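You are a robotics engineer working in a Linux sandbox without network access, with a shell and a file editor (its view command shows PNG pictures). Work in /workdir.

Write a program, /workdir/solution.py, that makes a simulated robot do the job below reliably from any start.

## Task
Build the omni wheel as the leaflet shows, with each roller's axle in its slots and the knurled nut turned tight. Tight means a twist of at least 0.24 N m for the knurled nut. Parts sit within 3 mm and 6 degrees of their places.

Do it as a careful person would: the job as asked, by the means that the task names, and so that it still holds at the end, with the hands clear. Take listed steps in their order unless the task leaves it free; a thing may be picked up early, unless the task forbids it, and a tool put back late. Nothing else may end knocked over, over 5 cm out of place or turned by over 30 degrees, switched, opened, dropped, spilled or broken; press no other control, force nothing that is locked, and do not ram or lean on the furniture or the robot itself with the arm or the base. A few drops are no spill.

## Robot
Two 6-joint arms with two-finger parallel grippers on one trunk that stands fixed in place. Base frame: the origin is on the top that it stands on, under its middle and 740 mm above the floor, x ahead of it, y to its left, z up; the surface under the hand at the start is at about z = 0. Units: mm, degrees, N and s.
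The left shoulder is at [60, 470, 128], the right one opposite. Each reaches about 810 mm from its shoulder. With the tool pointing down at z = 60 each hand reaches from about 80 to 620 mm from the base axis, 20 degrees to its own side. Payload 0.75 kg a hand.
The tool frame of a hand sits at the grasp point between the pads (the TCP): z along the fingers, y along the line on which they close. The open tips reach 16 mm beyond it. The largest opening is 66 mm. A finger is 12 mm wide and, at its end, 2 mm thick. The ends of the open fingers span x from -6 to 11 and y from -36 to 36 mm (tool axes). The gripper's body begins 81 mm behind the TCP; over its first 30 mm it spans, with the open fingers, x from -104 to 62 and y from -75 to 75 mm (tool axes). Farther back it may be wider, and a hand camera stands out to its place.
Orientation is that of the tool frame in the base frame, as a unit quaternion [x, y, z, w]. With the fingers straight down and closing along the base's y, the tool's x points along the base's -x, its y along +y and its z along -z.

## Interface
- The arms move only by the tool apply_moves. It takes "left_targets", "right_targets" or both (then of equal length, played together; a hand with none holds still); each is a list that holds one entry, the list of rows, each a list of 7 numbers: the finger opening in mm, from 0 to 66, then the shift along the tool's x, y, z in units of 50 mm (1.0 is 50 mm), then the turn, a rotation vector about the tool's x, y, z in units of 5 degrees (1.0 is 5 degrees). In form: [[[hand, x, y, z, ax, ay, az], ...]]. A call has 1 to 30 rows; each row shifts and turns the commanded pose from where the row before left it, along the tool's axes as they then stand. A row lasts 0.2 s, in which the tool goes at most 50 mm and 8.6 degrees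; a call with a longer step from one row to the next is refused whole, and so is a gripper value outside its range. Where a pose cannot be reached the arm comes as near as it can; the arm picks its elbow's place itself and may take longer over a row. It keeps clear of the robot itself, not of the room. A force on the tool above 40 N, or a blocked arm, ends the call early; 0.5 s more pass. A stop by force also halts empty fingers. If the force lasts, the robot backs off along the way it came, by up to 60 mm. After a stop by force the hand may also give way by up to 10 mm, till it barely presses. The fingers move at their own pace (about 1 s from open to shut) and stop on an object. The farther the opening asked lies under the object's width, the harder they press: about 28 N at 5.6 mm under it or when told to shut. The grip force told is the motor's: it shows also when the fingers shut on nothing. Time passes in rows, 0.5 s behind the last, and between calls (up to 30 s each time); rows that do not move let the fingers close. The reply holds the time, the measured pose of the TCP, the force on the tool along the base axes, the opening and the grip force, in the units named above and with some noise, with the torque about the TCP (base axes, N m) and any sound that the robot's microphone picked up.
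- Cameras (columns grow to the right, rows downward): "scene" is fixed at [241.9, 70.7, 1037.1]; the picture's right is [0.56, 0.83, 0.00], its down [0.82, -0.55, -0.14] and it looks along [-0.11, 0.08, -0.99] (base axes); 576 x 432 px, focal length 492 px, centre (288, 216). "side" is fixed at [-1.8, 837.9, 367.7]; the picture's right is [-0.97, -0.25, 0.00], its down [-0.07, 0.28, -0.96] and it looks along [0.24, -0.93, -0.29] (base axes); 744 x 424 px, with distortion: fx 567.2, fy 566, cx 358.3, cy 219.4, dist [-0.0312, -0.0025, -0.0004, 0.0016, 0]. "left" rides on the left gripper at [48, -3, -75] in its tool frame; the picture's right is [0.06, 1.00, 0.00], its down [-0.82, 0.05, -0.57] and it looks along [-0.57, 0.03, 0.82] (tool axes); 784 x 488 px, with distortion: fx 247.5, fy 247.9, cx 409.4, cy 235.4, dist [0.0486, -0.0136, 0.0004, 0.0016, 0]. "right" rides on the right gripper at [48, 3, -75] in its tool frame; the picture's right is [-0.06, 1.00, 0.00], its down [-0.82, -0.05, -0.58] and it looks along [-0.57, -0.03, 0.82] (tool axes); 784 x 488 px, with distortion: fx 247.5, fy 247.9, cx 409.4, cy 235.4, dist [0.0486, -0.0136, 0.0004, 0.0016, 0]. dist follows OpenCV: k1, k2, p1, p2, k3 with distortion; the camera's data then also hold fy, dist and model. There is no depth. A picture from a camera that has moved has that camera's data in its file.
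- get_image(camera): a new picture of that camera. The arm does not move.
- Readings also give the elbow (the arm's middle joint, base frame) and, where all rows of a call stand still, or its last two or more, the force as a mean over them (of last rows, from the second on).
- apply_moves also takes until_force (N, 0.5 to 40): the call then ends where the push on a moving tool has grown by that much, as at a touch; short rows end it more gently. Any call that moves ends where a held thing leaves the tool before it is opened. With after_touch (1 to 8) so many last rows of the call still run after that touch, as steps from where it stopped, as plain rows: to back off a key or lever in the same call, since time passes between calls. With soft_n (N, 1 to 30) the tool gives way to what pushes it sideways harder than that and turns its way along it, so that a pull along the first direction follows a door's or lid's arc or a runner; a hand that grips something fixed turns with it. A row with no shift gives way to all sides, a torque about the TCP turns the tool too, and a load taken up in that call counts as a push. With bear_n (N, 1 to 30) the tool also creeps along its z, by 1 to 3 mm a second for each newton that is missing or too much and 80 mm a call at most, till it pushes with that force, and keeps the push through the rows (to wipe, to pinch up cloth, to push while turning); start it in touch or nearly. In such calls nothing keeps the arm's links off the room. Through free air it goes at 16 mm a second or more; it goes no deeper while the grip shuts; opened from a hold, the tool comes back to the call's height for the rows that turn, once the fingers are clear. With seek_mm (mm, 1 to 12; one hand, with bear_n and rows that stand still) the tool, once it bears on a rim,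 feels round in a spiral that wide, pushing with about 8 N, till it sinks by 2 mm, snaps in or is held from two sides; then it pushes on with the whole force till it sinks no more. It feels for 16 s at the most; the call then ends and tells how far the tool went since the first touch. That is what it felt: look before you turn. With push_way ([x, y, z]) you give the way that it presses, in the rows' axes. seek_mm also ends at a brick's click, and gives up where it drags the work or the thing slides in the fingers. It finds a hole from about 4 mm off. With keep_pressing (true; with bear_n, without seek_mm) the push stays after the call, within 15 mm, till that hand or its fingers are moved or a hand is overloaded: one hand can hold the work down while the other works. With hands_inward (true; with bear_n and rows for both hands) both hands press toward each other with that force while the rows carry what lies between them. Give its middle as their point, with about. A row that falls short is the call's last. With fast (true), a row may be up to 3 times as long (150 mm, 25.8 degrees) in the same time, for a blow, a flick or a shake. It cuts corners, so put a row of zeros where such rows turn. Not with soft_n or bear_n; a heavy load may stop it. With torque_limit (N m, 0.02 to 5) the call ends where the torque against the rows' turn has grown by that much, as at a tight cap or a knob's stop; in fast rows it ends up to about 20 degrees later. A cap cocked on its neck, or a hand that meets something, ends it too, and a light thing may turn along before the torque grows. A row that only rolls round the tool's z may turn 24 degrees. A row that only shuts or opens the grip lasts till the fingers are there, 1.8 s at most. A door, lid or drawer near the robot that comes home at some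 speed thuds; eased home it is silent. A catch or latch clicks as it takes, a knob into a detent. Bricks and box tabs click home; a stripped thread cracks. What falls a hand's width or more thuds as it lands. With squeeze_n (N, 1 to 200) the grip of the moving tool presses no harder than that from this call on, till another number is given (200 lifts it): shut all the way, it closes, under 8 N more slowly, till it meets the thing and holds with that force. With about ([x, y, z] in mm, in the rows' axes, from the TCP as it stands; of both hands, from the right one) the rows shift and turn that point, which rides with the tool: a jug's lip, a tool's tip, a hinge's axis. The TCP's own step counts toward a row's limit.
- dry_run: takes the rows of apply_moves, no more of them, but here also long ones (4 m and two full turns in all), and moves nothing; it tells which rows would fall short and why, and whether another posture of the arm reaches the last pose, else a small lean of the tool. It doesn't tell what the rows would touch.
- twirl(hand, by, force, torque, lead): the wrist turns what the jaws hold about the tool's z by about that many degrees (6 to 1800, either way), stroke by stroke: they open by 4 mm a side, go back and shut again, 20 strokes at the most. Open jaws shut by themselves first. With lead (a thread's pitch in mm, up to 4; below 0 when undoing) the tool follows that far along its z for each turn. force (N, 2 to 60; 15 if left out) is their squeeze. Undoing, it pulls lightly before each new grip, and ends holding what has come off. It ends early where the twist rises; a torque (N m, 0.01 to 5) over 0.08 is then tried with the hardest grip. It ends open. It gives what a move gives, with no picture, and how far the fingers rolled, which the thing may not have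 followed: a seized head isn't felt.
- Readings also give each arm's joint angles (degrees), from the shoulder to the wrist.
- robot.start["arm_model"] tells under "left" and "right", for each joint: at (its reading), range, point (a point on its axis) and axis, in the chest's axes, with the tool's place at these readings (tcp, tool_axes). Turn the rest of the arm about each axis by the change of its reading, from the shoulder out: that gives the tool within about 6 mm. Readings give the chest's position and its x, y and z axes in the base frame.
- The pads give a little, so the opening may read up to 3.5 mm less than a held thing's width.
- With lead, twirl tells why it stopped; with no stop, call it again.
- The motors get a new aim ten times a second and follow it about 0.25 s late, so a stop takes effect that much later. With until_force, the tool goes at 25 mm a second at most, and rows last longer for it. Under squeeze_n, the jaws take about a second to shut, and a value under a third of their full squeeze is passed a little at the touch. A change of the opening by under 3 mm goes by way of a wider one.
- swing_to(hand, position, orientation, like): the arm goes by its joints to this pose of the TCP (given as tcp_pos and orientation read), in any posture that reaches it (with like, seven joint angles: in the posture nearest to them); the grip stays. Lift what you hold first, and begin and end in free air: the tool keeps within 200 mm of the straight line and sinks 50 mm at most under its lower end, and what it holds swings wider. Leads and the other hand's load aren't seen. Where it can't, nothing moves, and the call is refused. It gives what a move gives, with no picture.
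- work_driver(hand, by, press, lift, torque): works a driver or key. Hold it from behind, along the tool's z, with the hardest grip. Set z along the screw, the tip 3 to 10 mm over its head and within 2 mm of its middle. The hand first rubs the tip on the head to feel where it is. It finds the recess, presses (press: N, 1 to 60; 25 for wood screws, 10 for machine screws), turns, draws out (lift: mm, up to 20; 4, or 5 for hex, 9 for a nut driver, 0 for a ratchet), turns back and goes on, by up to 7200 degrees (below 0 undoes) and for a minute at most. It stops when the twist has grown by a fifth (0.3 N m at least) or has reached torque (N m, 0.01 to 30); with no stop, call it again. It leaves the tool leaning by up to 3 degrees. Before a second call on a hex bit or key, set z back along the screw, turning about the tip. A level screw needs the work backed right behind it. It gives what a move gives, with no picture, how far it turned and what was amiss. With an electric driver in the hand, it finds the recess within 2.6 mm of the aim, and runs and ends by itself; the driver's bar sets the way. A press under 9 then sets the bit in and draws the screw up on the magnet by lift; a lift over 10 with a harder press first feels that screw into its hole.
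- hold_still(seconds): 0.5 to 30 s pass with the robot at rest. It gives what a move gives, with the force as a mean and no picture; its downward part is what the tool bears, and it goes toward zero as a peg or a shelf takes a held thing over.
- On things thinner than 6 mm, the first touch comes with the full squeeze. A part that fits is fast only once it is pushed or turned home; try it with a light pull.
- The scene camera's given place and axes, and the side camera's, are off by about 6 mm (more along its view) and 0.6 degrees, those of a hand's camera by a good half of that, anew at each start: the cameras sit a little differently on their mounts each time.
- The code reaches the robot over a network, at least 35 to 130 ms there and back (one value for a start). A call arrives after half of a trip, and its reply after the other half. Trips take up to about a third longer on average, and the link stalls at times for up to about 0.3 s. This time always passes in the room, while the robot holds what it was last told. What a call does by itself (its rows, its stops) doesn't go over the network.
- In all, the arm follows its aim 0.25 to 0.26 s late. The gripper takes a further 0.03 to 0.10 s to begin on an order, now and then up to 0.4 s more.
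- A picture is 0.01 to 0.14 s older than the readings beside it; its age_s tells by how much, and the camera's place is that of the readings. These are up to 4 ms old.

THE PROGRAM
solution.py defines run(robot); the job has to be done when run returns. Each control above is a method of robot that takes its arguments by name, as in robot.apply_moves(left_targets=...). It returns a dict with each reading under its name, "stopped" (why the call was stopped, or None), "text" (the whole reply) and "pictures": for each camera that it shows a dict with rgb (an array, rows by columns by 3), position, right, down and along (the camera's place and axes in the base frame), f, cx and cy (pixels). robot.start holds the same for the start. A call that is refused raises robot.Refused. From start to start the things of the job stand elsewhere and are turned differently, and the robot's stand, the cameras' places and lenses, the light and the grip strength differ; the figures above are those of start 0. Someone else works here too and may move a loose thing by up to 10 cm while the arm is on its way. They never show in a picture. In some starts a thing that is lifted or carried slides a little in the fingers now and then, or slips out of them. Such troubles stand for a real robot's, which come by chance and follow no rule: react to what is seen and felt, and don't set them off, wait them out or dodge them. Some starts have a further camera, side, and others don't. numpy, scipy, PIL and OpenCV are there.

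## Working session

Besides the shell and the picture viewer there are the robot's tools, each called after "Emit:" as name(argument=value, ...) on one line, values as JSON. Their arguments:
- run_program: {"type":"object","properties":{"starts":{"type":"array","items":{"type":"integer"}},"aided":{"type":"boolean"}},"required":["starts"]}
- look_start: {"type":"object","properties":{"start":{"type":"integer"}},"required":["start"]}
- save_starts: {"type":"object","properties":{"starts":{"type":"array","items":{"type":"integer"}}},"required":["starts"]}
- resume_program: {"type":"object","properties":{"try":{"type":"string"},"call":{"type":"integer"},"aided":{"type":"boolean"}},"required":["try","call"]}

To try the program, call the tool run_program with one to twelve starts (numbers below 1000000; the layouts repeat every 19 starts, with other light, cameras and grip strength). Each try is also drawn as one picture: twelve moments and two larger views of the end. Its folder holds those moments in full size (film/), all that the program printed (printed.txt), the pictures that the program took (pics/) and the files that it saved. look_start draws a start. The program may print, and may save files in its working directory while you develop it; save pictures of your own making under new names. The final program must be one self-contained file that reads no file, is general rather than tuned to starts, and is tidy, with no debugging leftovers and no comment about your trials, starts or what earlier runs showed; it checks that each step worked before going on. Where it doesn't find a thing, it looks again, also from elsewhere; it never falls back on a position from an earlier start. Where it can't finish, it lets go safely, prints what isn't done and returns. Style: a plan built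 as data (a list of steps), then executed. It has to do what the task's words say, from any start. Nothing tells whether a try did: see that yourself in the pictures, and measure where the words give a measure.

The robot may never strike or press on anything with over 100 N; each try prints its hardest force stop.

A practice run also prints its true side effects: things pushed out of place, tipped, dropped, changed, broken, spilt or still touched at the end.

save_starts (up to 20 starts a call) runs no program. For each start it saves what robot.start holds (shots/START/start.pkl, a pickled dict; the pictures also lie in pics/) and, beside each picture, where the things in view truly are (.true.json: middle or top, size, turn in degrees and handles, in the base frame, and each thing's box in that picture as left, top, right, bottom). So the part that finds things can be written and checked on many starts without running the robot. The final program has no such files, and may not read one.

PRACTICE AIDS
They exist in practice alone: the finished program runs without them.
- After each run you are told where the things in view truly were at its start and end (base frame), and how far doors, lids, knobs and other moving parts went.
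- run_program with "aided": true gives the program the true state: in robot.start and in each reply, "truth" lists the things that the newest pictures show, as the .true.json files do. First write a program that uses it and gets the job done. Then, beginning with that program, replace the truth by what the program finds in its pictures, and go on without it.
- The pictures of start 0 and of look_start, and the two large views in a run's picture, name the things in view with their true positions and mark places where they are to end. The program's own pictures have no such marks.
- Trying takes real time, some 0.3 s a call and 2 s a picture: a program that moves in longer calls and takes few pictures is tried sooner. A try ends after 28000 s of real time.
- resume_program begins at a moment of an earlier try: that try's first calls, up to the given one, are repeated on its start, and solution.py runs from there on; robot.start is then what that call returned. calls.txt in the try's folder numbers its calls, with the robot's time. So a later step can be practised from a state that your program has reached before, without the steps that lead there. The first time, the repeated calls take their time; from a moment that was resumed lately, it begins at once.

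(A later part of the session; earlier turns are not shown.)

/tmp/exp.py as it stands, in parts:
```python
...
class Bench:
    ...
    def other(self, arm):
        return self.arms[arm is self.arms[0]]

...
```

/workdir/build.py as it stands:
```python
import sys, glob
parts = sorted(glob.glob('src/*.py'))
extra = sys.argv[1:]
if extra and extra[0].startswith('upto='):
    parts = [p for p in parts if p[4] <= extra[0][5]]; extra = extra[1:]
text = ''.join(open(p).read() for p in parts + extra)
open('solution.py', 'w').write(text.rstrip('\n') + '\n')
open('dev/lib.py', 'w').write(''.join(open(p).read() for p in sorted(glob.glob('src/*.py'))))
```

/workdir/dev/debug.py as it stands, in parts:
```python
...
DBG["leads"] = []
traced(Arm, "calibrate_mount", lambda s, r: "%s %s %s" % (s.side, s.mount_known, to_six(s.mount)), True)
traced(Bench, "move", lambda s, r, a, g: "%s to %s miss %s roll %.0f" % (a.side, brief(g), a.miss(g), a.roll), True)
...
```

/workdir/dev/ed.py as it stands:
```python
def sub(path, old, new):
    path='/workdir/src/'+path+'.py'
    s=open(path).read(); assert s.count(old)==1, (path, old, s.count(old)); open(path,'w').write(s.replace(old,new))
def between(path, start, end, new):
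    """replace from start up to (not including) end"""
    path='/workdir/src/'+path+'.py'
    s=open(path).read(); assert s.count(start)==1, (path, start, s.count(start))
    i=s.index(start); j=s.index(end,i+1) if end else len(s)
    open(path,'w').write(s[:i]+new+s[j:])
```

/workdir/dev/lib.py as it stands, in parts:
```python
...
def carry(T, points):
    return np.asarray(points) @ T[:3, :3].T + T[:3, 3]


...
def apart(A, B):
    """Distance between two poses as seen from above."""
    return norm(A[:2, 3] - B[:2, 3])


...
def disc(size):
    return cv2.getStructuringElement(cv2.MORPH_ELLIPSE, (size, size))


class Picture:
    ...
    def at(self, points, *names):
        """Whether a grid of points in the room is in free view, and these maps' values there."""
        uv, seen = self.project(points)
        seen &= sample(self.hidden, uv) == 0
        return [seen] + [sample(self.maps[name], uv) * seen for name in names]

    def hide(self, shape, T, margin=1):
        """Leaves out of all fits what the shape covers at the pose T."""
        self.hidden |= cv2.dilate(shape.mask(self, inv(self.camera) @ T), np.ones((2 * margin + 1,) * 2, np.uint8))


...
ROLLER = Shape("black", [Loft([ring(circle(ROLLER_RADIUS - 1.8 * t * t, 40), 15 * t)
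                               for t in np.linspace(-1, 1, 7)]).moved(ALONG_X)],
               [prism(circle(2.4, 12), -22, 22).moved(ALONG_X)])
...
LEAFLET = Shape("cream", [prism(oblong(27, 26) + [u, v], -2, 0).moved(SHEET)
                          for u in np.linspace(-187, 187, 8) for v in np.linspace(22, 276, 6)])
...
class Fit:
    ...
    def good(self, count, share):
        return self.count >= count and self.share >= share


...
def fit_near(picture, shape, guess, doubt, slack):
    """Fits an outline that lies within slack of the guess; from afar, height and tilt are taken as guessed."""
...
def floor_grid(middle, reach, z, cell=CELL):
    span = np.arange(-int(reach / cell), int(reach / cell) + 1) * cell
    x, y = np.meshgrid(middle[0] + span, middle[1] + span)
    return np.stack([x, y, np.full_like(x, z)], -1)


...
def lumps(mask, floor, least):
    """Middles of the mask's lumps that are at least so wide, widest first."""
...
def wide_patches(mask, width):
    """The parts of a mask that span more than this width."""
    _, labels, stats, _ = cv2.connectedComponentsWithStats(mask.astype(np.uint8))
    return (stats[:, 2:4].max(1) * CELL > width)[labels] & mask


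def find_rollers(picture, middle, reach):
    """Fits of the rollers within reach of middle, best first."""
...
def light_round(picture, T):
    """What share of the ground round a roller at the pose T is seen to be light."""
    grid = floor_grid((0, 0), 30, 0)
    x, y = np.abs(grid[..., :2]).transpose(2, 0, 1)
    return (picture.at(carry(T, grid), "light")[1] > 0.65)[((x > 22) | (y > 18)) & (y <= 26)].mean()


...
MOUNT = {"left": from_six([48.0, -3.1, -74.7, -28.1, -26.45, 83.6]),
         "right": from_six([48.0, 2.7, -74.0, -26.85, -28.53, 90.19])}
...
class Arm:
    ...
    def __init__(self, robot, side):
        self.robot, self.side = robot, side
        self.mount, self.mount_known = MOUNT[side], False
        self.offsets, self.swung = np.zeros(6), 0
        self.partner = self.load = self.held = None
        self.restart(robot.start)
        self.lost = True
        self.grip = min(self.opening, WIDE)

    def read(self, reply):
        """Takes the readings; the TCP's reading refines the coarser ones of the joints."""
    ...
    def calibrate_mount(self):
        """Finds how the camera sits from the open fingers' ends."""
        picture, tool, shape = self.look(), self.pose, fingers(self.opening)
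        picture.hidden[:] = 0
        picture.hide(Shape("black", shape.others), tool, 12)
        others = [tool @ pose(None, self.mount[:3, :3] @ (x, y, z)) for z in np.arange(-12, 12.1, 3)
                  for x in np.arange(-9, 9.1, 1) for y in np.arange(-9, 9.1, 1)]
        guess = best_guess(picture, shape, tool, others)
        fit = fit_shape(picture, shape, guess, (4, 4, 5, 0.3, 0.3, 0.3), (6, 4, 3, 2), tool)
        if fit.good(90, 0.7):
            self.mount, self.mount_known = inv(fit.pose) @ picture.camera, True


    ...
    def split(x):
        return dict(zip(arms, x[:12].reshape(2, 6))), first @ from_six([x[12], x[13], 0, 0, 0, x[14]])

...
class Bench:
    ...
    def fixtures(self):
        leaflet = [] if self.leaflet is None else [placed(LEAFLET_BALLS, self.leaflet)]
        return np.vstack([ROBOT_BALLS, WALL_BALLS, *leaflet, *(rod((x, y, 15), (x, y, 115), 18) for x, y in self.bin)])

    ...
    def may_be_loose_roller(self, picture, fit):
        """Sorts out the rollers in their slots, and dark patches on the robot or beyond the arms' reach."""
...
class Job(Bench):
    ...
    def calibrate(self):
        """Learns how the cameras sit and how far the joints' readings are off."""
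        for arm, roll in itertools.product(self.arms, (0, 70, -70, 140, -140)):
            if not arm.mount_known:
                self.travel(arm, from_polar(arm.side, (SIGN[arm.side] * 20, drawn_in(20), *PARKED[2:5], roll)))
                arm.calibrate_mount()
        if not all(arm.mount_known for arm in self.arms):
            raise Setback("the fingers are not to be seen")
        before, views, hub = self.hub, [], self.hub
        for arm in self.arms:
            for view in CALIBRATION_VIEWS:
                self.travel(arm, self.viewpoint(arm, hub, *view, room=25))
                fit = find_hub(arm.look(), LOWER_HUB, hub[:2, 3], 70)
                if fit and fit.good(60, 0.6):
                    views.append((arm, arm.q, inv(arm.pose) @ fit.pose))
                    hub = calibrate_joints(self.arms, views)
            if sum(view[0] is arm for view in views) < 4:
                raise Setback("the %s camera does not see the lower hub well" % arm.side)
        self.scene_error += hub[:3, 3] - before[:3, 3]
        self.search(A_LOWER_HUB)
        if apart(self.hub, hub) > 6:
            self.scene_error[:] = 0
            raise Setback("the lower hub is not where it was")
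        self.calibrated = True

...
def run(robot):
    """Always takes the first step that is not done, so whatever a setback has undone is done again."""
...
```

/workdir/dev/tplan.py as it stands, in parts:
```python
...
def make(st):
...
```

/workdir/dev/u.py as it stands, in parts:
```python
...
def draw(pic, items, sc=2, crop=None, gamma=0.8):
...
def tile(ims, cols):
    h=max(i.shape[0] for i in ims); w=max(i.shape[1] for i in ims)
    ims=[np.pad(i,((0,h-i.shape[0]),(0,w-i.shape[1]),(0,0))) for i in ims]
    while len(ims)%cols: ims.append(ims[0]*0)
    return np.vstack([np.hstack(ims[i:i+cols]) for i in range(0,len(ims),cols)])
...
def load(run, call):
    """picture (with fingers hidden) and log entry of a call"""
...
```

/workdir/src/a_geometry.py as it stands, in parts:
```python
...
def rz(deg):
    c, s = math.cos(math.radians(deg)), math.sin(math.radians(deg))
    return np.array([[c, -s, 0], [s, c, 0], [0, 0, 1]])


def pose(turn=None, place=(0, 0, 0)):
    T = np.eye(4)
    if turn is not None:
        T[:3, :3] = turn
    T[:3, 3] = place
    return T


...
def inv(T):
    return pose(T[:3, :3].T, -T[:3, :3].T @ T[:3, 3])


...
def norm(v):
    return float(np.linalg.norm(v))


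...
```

```bash
cd /workdir/dev && cat > t13.py <<'EOF'
from u import *
ims=[]
T=pose(rz(92),(108.3,341.5,11.5))
for c in (235,246,248,242):
    p,e=load('032_start69',c)
    fits=find_rollers(p,T[:2,3],40)
    print(c,[(np.round(f.pose[:3,3]),f.count,round(f.share,2),round(light_round(p,f.pose),2)) for f in fits])
    ims.append(draw(p,[(ROLLER,T)],sc=1,gamma=.6))
cv2.imwrite('v1.png',tile(ims,2))
EOF
python3 t13.py
```

```text
235 [(array([108., 342.,   9.]), 64, 1.0, np.float64(0.7))]
246 []
248 []
242 [(array([104., 335.,  13.]), 12, 0.8, np.float64(0.73)), (array([ 74., 415.,  13.]), 7, 0.5, np.float64(0.0))]
```

View /workdir/dev/v1.png

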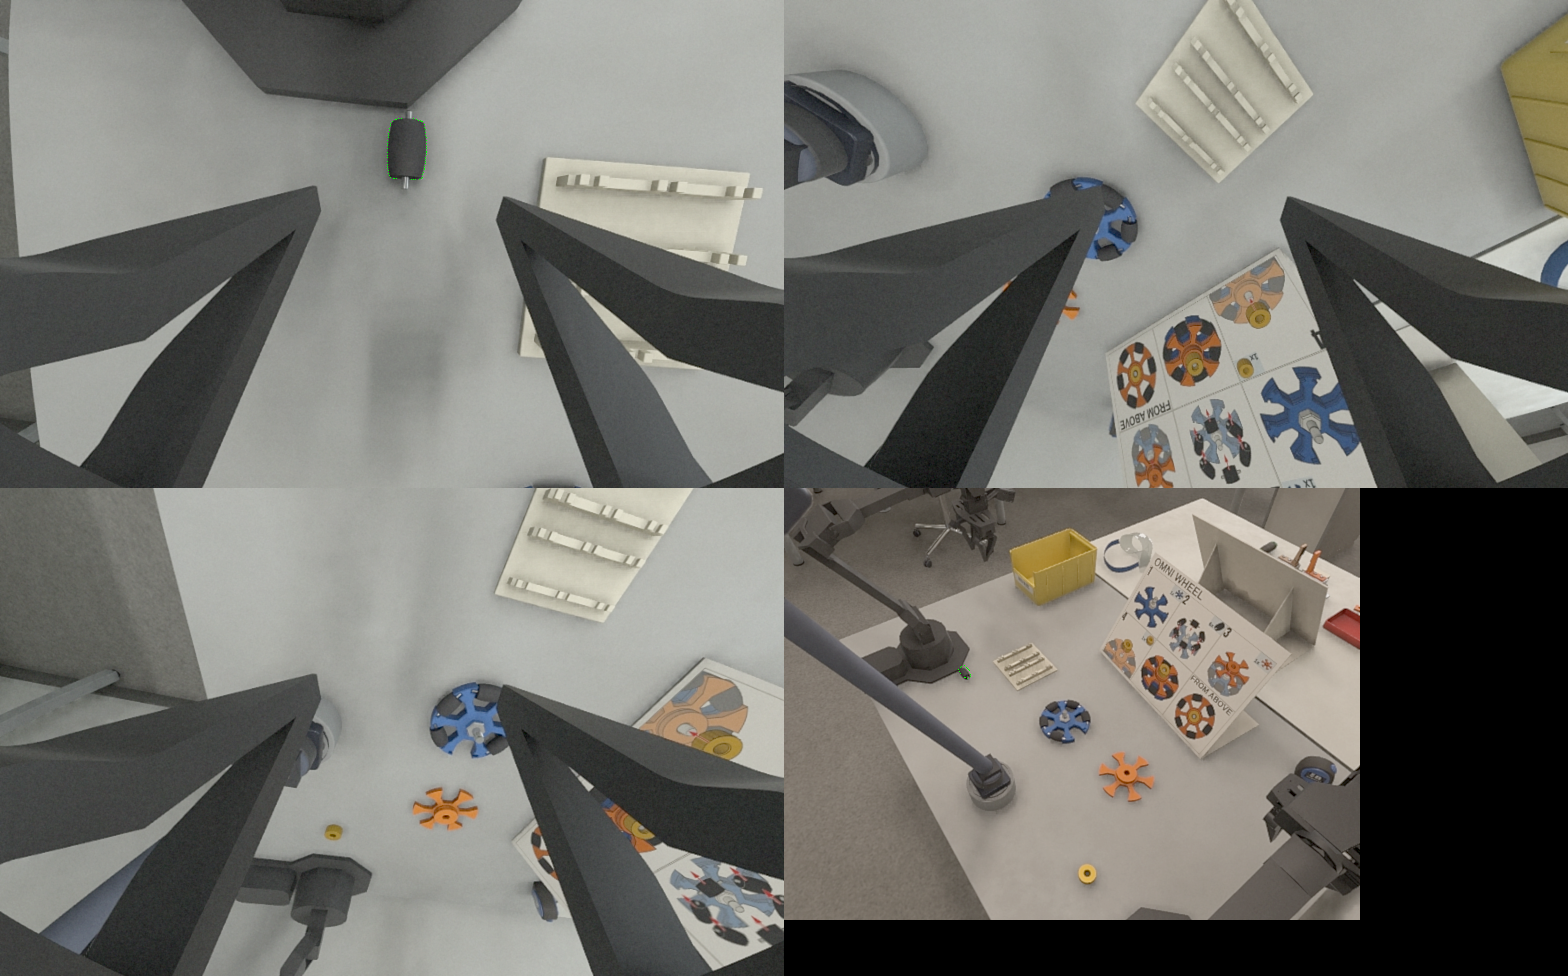

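```bash
cd /workdir/dev && cat > t13.py <<'EOF'
from tplan import *
j=make(12); p,e=load('032_start69',235); j.leaflet=e[7]['leaflet']; j.seated=e[7]['seated']; j.hub=e[7]['hub']
p.hide(LEAFLET,j.leaflet,2)
fits=find_rollers(p,(108,341),120); print([(np.round(f.pose[:3,3]),f.count,j.may_be_loose_roller(p,f)) for f in fits])
cv2.imwrite('v1.png',p.hidden*200)
f=j.fixtures(); d=np.linalg.norm(f[:,:3]-[108,342,9],axis=1)-f[:,3]; print(d.min(),f[d.argmin()])
EOF
python3 t13.py
```

```text
[]
28.952611384464724 [ 94.89 374.15   5.     6.  ]
```

View /workdir/dev/v1.png

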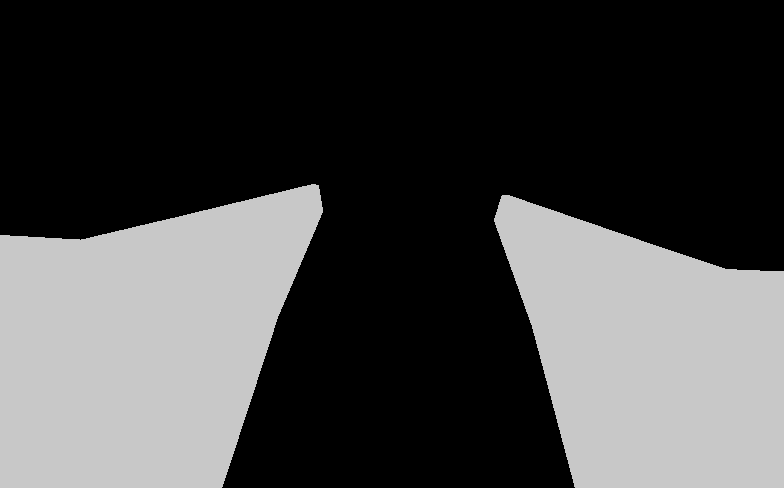

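```bash
cd /workdir/dev && cat > t14.py <<'EOF'
from tplan import *
import lib, collections
from multiprocessing import Pool
def fr(picture, middle, reach, mode):
    floor = floor_grid(middle, reach + 30, 13.0)
    seen, light, black = picture.at(floor, "light", "black")
    light[~seen] = np.median(light[seen]) if seen.any() else 1.0
    dark = (light < 0.6 * cv2.morphologyEx(light, cv2.MORPH_CLOSE, disc(27))) & (black > 0.3)
    if mode>=1: dark=cv2.morphologyEx(dark.astype(np.uint8),cv2.MORPH_OPEN,disc(7))>0
    if mode<2: dark=dark & ~wide_patches(dark, 150)
    fits = [max((fit_near(picture, ROLLER, pose(rz(yaw), place), (8, 8, 4, 0.01, 4, 25), 5) for yaw in range(0, 180, 45)), key=lambda fit: fit.count) for place in lumps(dark, floor, 12)]
    kept = []
    for fit in sorted(fits, key=lambda fit: -fit.share):
        if fit.good(6, 0.5) and all(apart(fit.pose, other.pose) > 15 for other in kept): kept.append(fit)
    return kept
def one(run):
    L=pickle.load(open(f'../runs/{run}/log.pkl','rb')); st=int(run.split('start')[1]); j=make(st%19); C=collections.Counter(); notes=[]
    for e in [e for e in L if e[1]!='scene' and e[2][-1]=='approach'][:12]:
        p,e=load(run,e[0]); j.leaflet=e[7]['leaflet']; j.seated=e[7]['seated']; j.hub=e[7]['hub']; p.hide(LEAFLET,j.leaflet,2)
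        mid=carry(e[3],(0,0,75))[:2]; th=[np.array(t['centre']) for t in e[6] if t['name']=='roller']
        for mode in range(3):
            F=[f for f in fr(p,mid,120,mode) if j.may_be_loose_roller(p,f)]
            for f in F:
                ok=any(norm(c[:2]-f.pose[:2,3])<14 for c in th); C[mode,ok]+=1
                if not ok: notes.append((run[-2:],e[0],mode,np.round(f.pose[:3,3]).tolist(),f.count,round(f.share,2)))
    return C,notes
runs=sorted(r.split('/')[-1] for r in glob.glob('../runs/03[12]_*')+glob.glob('../runs/027_*'))
with Pool(2) as P: R=P.map(one,runs)
print(sorted(sum((r[0] for r in R),collections.Counter()).items()))
for n in sum((r[1] for r in R),[])[:30]: print(n)
EOF
time python3 t14.py
```

```text
[((0, False), 8), ((0, True), 295), ((1, False), 8), ((1, True), 297), ((2, False), 8), ((2, True), 297)]
('51', 98, 0, [354.0, 69.0, 18.0], 20, 0.54)
('51', 98, 1, [354.0, 69.0, 18.0], 20, 0.54)
('51', 98, 2, [354.0, 69.0, 18.0], 20, 0.54)
('52', 169, 0, [189.0, 175.0, 23.0], 57, 0.75)
('52', 169, 1, [189.0, 175.0, 23.0], 57, 0.75)
('52', 169, 2, [189.0, 175.0, 23.0], 57, 0.75)
('53', 42, 0, [223.0, 86.0, 26.0], 47, 0.53)
('53', 42, 1, [223.0, 86.0, 26.0], 47, 0.53)
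('53', 42, 2, [223.0, 86.0, 26.0], 47, 0.53)
('55', 114, 0, [419.0, 278.0, 19.0], 51, 0.65)
('55', 114, 1, [419.0, 278.0, 19.0], 51, 0.65)
('55', 114, 2, [419.0, 278.0, 19.0], 51, 0.65)
('71', 44, 0, [189.0, 168.0, 22.0], 33, 0.77)
('71', 44, 1, [189.0, 168.0, 22.0], 33, 0.77)
('71', 44, 2, [189.0, 168.0, 22.0], 33, 0.77)
('72', 44, 0, [223.0, 88.0, 27.0], 45, 0.52)
('72', 44, 1, [223.0, 88.0, 27.0], 45, 0.52)
('72', 44, 2, [223.0, 88.0, 27.0], 45, 0.52)
('73', 61, 0, [432.0, 58.0, 21.0], 28, 0.76)
('73', 61, 1, [432.0, 58.0, 21.0], 28, 0.76)
('73', 61, 2, [432.0, 58.0, 21.0], 28, 0.76)
('73', 90, 0, [158.0, 95.0, 26.0], 28, 0.82)
('73', 90, 1, [158.0, 95.0, 26.0], 28, 0.82)
('73', 90, 2, [158.0, 95.0, 26.0], 28, 0.82)
real	1m29.279s
user	2m44.406s
sys	0m1.094s
```

```bash
cd /workdir && grep -B12 -A40 "held thing left" runs/032_start59/trace.txt | grep -v "nudge\|fit \|!! " | cut -c1-210 | sed -n 1,44p
```

```text
317   550         notice [nut@(350.0 -223.8 0.0 h-0.0 t0.0)]
317   550       = [nut@(350.0 -223.8 0.0 h-0.0 t0.0) hold(0.0,(350.4 -223.5 19.0 h-135.0 t0.0),50,34)]
318   552       lower h38.0 miss [ 3.1  0.2 -2.7 -0.2 -1.2 -0.4] F[1.2 1.3 4.2]
324   560       descend ok
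325   562       set_grip 26.5 -> 32.5
328   566       see_load (0.9 -0.1 19.0 h-135.2 t2.0) pitch 1.4
329   572     STOPPED stopped in row 26 (right hand): the held thing left the tool; the commanded pose is now the measured one
329   572 free_hands
329   572 survey
329   572   search lower hub
331   580         resume
333   582         move right to (270.0 -470.0 250.0 h180.0 t0.0) miss [1.1 0.7 0.4] roll 0
334   582         notice [holder@(304.9 229.7 0.0 h0.2 t0.0) nut@(369.8 -107.6 0.0 h0.0 t0.0) lower hub@(346.1 -61.0 0.0 h48.2 t0.0)]
334   582       overlook leaflet (484.0 -26.0 0.0 h4.5 t0.0) bin [478. 428.]
334   582 inspect
335   589     move right to (354.7 -48.7 105.0 h-125.0 t0.0) miss [2.6 0.6 3.3] roll 0
336   589     see_nut None true [([352.0, -99.0, 36.0], -7.0, 51)]
336   589   = {0, 1, 2, 3, 4, 5} True None
336   589 start_nut
336   589   take right nut@(369.8 -107.6 0.0 h0.0 t0.0)
336   589     approach right nut@(369.8 -107.6 0.0 h0.0 t0.0)
337   594         move right to (390.8 -113.2 86.6 h165.0 t15.0) miss [-0.7 -2.5  2.5] roll 63
338   594         notice [nut@(355.0 -97.6 26.3 h0.0 t2.0)]
339   599         move right to (352.9 -95.1 113.3 h-105.0 t2.0) miss [0.2 0.3 1.1] roll -23
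340   599         notice [nut@(354.4 -96.5 22.7 h0.0 t2.9)]
340   599       = [nut@(354.4 -96.5 22.7 h0.0 t2.9) hold(2.1,(354.3 -94.9 44.1 h-105.0 t2.9),50,34)]
341   601       move right to (353.7 -91.6 112.0 h-105.0 t2.9) miss [ 2.3 -0.5  2.7] roll -23
342   603       lower h38.0 miss [-0.2  0.3 -0.3  0.1  0.2 -0. ] F[1.  1.6 3.5]
348   611       descend ok
349   612       set_grip 26.5 -> 26.7
349   612 free_hands
351   616 survey
351   616   search lower hub
352   620         move right to (270.0 -470.0 250.0 h180.0 t0.0) miss [ 4.   0.6 -4.9] roll -0
353   620         notice [holder@(304.9 229.8 0.0 h0.2 t0.0) lower hub@(345.0 -61.6 0.0 h45.8 t0.0)]
353   620       overlook leaflet (484.0 -26.0 0.0 h4.5 t0.0) bin [478. 428.]
```

```bash
cd /workdir && cat > /tmp/e6.py <<'EOF'
import sys; sys.path.insert(0,'dev')
from ed import *
sub('c_search', '''& (black > 0.3)
''', '''& (black > 0.3)
    dark = cv2.morphologyEx(dark.astype(np.uint8), cv2.MORPH_OPEN, disc(7)) > 0
''')
sub('e_arm', 'self.mount, self.mount_known = MOUNT[side], False', 'self.mount, self.mount_share = MOUNT[side], 0.0')
sub('e_arm', '''        """Finds how the camera sits from the open fingers' ends."""''', '''        """Finds how the camera sits from the open fingers' ends; the picture that agrees best with them counts."""''')
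sub('e_arm', '''        if fit.good(90, 0.7):
            self.mount, self.mount_known = inv(fit.pose) @ picture.camera, True''', '''        if fit.good(90, self.mount_share):
            self.mount, self.mount_share = inv(fit.pose) @ picture.camera, fit.share''')
sub('g_job', 'if not arm.mount_known:', 'if arm.mount_share < 0.92:')
sub('g_job', 'if not all(arm.mount_known for arm in self.arms):', 'if any(arm.mount_share < 0.75 for arm in self.arms):')
s=open('dev/debug.py').read().replace('s.mount_known','"%.2f" % s.mount_share'); open('dev/debug.py','w').write(s)
EOF
python3 /tmp/e6.py; python3 build.py dev/debug.py; cd dev; cat > t13.py <<'EOF'
from u import *
L=pickle.load(open('../runs/032_start59/log.pkl','rb'))
cs=[e[0] for e in L if e[0]>=336 and e[1]!='scene'][:6]; print(cs)
ims=[]
for c in cs:
    p,e=load('032_start59',c); t=[t for t in e[6] if t['name']=='knurled nut']
    print(c,e[2][-1],t and (t[0]['centre'],t[0]['yaw'],t[0]['tilt']))
    ims.append(draw(p,[],sc=2,crop=(290,60,530,300),gamma=.7))
cv2.imwrite('v1.png',tile(ims,3))
EOF
python3 t13.py
```

```text
[336, 338, 340, 355, 359, 361]
336 inspect ([352.0, -99.0, 36.0], -7.0, 51)
338 approach ([352.0, -99.0, 36.0], -7.0, 51)
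340 approach ([352.0, -99.0, 36.0], -7.0, 51)
355 inspect ([351.0, -100.0, 36.0], 11.0, 66)
359 search ([351.0, -100.0, 36.0], 11.0, 66)
361 search ([351.0, -100.0, 36.0], 11.0, 66)
```

View /workdir/dev/v1.png

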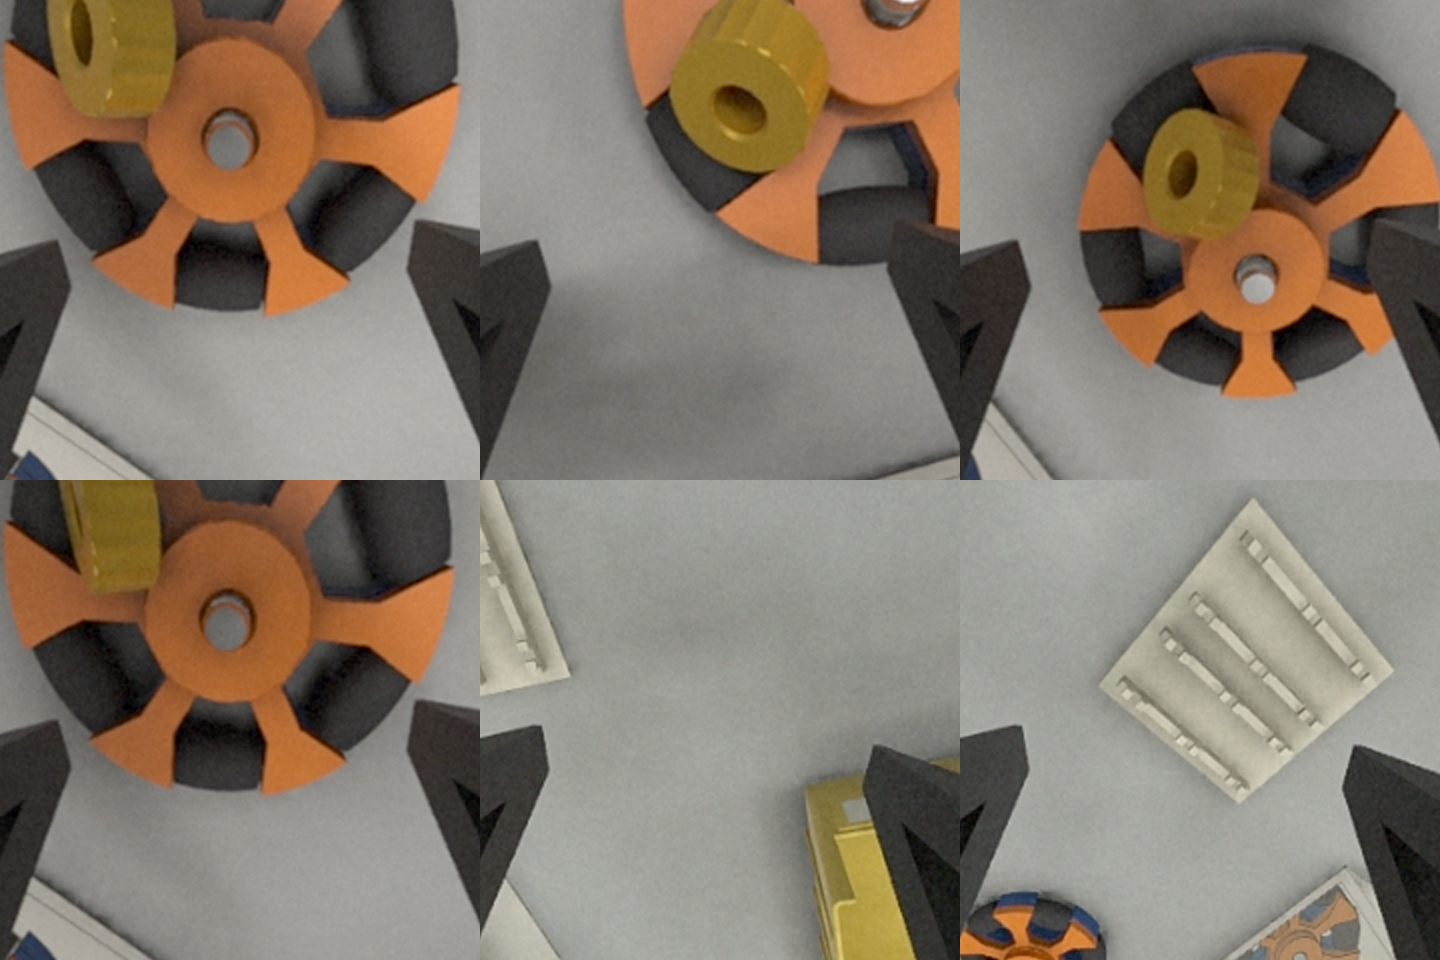

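```bash
cd /workdir && for f in runs/0{24,25,27,29,30,31,32}_*/trace.txt; do awk -v F=$(basename $(dirname $f)) '/ take /{t=$0} /move |see_load|set_grip|lower|nudge/{p=$0} /STOPPED.*held thing|slipped out|did not close/{ if ($0 ~ /!! take|STOPPED/ && $0 !~ /take stopped/) {gsub(/ +/," ",t); gsub(/ +/," ",p); gsub(/ +/," ",$0); print F, substr($0,1,46), "|", substr(t,1,44), "|", substr(p,1,50)}}' $f; done; grep -c "" runs/0{24,25,27,31,32}_*/trace.txt | awk -F: '$2>400{n++} END{print n" long runs"}'
```

```text
024_start4 426 729 STOPPED stopped in row 6 (right hand): | 298 516 take right nut@(321.1 -99.9 0.0 h0.0 | 416 712 set_grip 0.0 -> 32.0
024_start4 505 874 STOPPED stopped in row 6 (left hand):  | 298 516 take right nut@(321.1 -99.9 0.0 h0.0 | 501 866 set_grip 0.0 -> 41.6
027_start43 391 665 STOPPED stopped in row 3 (right hand): | 355 610 take right nut@(389.0 -90.8 0.0 h-0. | 390 663 set_grip 26.0 -> 29.0
032_start59 329 572 STOPPED stopped in row 26 (right hand) | 315 545 take right nut@(348.4 -222.6 0.0 h0. | 328 566 see_load (0.9 -0.1 19.0 h-135.2 t2.0) pitc
032_start59 349 612 !! take the fingers did not close on t | 349 612 !! take the fingers did not close on | 349 612 set_grip 26.5 -> 26.7
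032_start64 264 414 !! take the fingers did not close on t | 264 414 !! take the fingers did not close on | 264 414 set_grip 36.5 -> 49.0
032_start65 349 588 STOPPED stopped in row 6 (right hand): | 336 565 take right nut@(115.8 -346.0 0.0 h-0 | 347 583 set_grip 26.5 -> 32.6
032_start68 255 442 STOPPED stopped in row 9 (right hand): | 243 416 take right upper hub@(275.9 -171.9 0 | 254 439 set_grip 36.5 -> 42.1
23 long runsbasename: extra operand ‘runs/025_start42’
Try 'basename --help' for more information.
awk: fatal: cannot open file `runs/025_*/trace.txt' for reading: No such file or directory
awk: fatal: cannot open file `runs/029_*/trace.txt' for reading: No such file or directory
awk: fatal: cannot open file `runs/030_*/trace.txt' for reading: No such file or directory
grep: runs/025_*/trace.txt: No such file or directory
```

```bash
cd /workdir && grep -B16 -A2 "did not close on the upper" runs/032_start64/trace.txt | cut -c1-150 | head -18; sed -n '/^20[0-3] /p' runs/032_start64/trace.txt | cut -c1-130; for s in 64 66; do awk '/ tighten/{f=1} f{print}' runs/032_start$s/trace.txt | grep -E "turn|set_grip|twists" | cut -c1-105 | sed -n '2,7p'; done
```

```text
252   396         move left to (270.0 470.0 250.0 h180.0 t0.0) miss [ 3.9 -0.5 -6.4] roll -0
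253   400         move right to (382.8 -195.7 94.5 h-145.1 t0.0) miss [ 4.6 -1.1  1.7] roll 6
254   400           fit orange fit((382.0 -196.2 1.0 h5.1 t0.1),422,0.94)
254   400         notice [upper hub@(382.3 -196.1 0.0 h5.1 t0.0)]
254   400       = [upper hub@(382.3 -196.1 0.0 h5.1 t0.0) hold(0.0,(384.4 -194.6 26.5 h-144.9 t0.0),60,44)]
255   403       move right to (384.4 -194.6 94.5 h-144.9 t0.0) miss [4.1 0.7 1. ] roll 6
256   405       lower h38.0 miss [ 1.3  0.9 -0.8 -0.1 -0.5  0.5] F[2.  2.7 4.3]
257   406         nudge h31.0 miss [ 1.7  0.8  0.5 -0.1 -0.9 -0. ] F[1.8 1.9 3.7]
258   407         nudge h25.0 miss [ 0.7 -0.3 -0.9 -0.1 -0.8 -0.1] F[1.8 1.1 3.5]
259   408         nudge h20.0 miss [ 0.4 -0.8 -0.1 -0.1 -1.1 -0.1] F[2.3 3.2 4.2]
260   410         nudge h13.0 miss [ 0.4  1.2 -0.1 -0.1 -1.2 -0.1] F[3.2 2.5 3.6]
261   411         nudge h6.0 miss [ 0.5  0.2  1.1 -0.1 -1.1 -0. ] F[1.4 1.1 3.8]
262   412         nudge h0.0 miss [ 0.2  0.1 -1.2 -0.1 -1.2 -0. ] F[1.7 1.5 3.6]
263   413         nudge h0.0 miss [ 0.9  0.1  1.  -0.1 -1.2 -0. ] F[1.9 1.9 4.2]
263   413       descend ok
264   414       set_grip 36.5 -> 49.0
264   414     !! take the fingers did not close on the upper hub
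264   414   !! add_upper_hub the fingers did not close on the upper hub
200   318       nudge h24.0 miss [ 0.8  1.6  2.5 -0.   1.1 -0.1] F[2.9 5.  4.2]
201   319       nudge h19.0 miss [ 2.   1.6  2.9 -0.   1.2 -0.1] F[4.1 7.8 3.2]
202   320       nudge h15.0 miss [ 1.6  0.8 -0.  -0.   1.3 -0.1] F[-11.1 -15.3  -2.3]
202   320     descend BLOCKED
480   732     turn 4 stop False roll 95 twist 0.00 F[3.8 4.7 3. ] (320.2 17.3 54.3 h147.0 t1.1) q[61.71 4
481   733     set_grip 0.0 -> 32.8
490   752     turn 2 stop False roll 96 twist 0.24 F[1.3 1.9 4. ] (318.9 17.4 53.4 h145.5 t0.8) q[61.79 4
491   754     turn 2 stop False roll 99 twist 0.28 F[-3.8 -6.9  1.5] (318.7 17.5 53.4 h143.3 t0.8) q[61.8
492   755     turn 2 stop False roll 101 twist 0.29 F[-2.2 -2.5  3.1] (318.5 17.5 53.4 h140.8 t0.8) q[61.
493   757     turn 2 stop False roll 104 twist 0.35 F[2.  2.5 5. ] (318.3 17.7 53.3 h138.5 t0.8) q[61.85 
444   686     turn 4 stop False roll 116 twist 0.02 F[-1.8 -8.8  0.4] (215.8 50.2 53.8 h137.2 t1.2) q[73.
445   687     set_grip 0.0 -> 32.8
454   708     turn 2 stop False roll 118 twist 0.24 F[ -3.4 -12.9  -0.2] (215.4 50.6 53.8 h135.9 t1.2) q[
455   710     turn 2 stop False roll 120 twist 0.31 F[ -4.  -11.2  -0.4] (215.0 50.6 53.8 h133.5 t1.1) q[
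456   712     turn 2 stop False roll 122 twist 0.28 F[ -3.5 -12.2   0.4] (214.6 50.6 53.8 h131.3 t1.0) q[
457   714     turn 2 stop False roll 125 twist 0.31 F[ 0.1 -0.7  4.3] (213.9 50.7 53.8 h128.8 t1.1) q[73.
```

```bash
cd /workdir && wc -l src/*.py
```

```text
  168 src/a_geometry.py
  304 src/b_vision.py
  147 src/c_search.py
  176 src/d_room.py
  286 src/e_arm.py
  350 src/f_bench.py
  467 src/g_job.py
   36 src/h_plan.py
 1934 total
```

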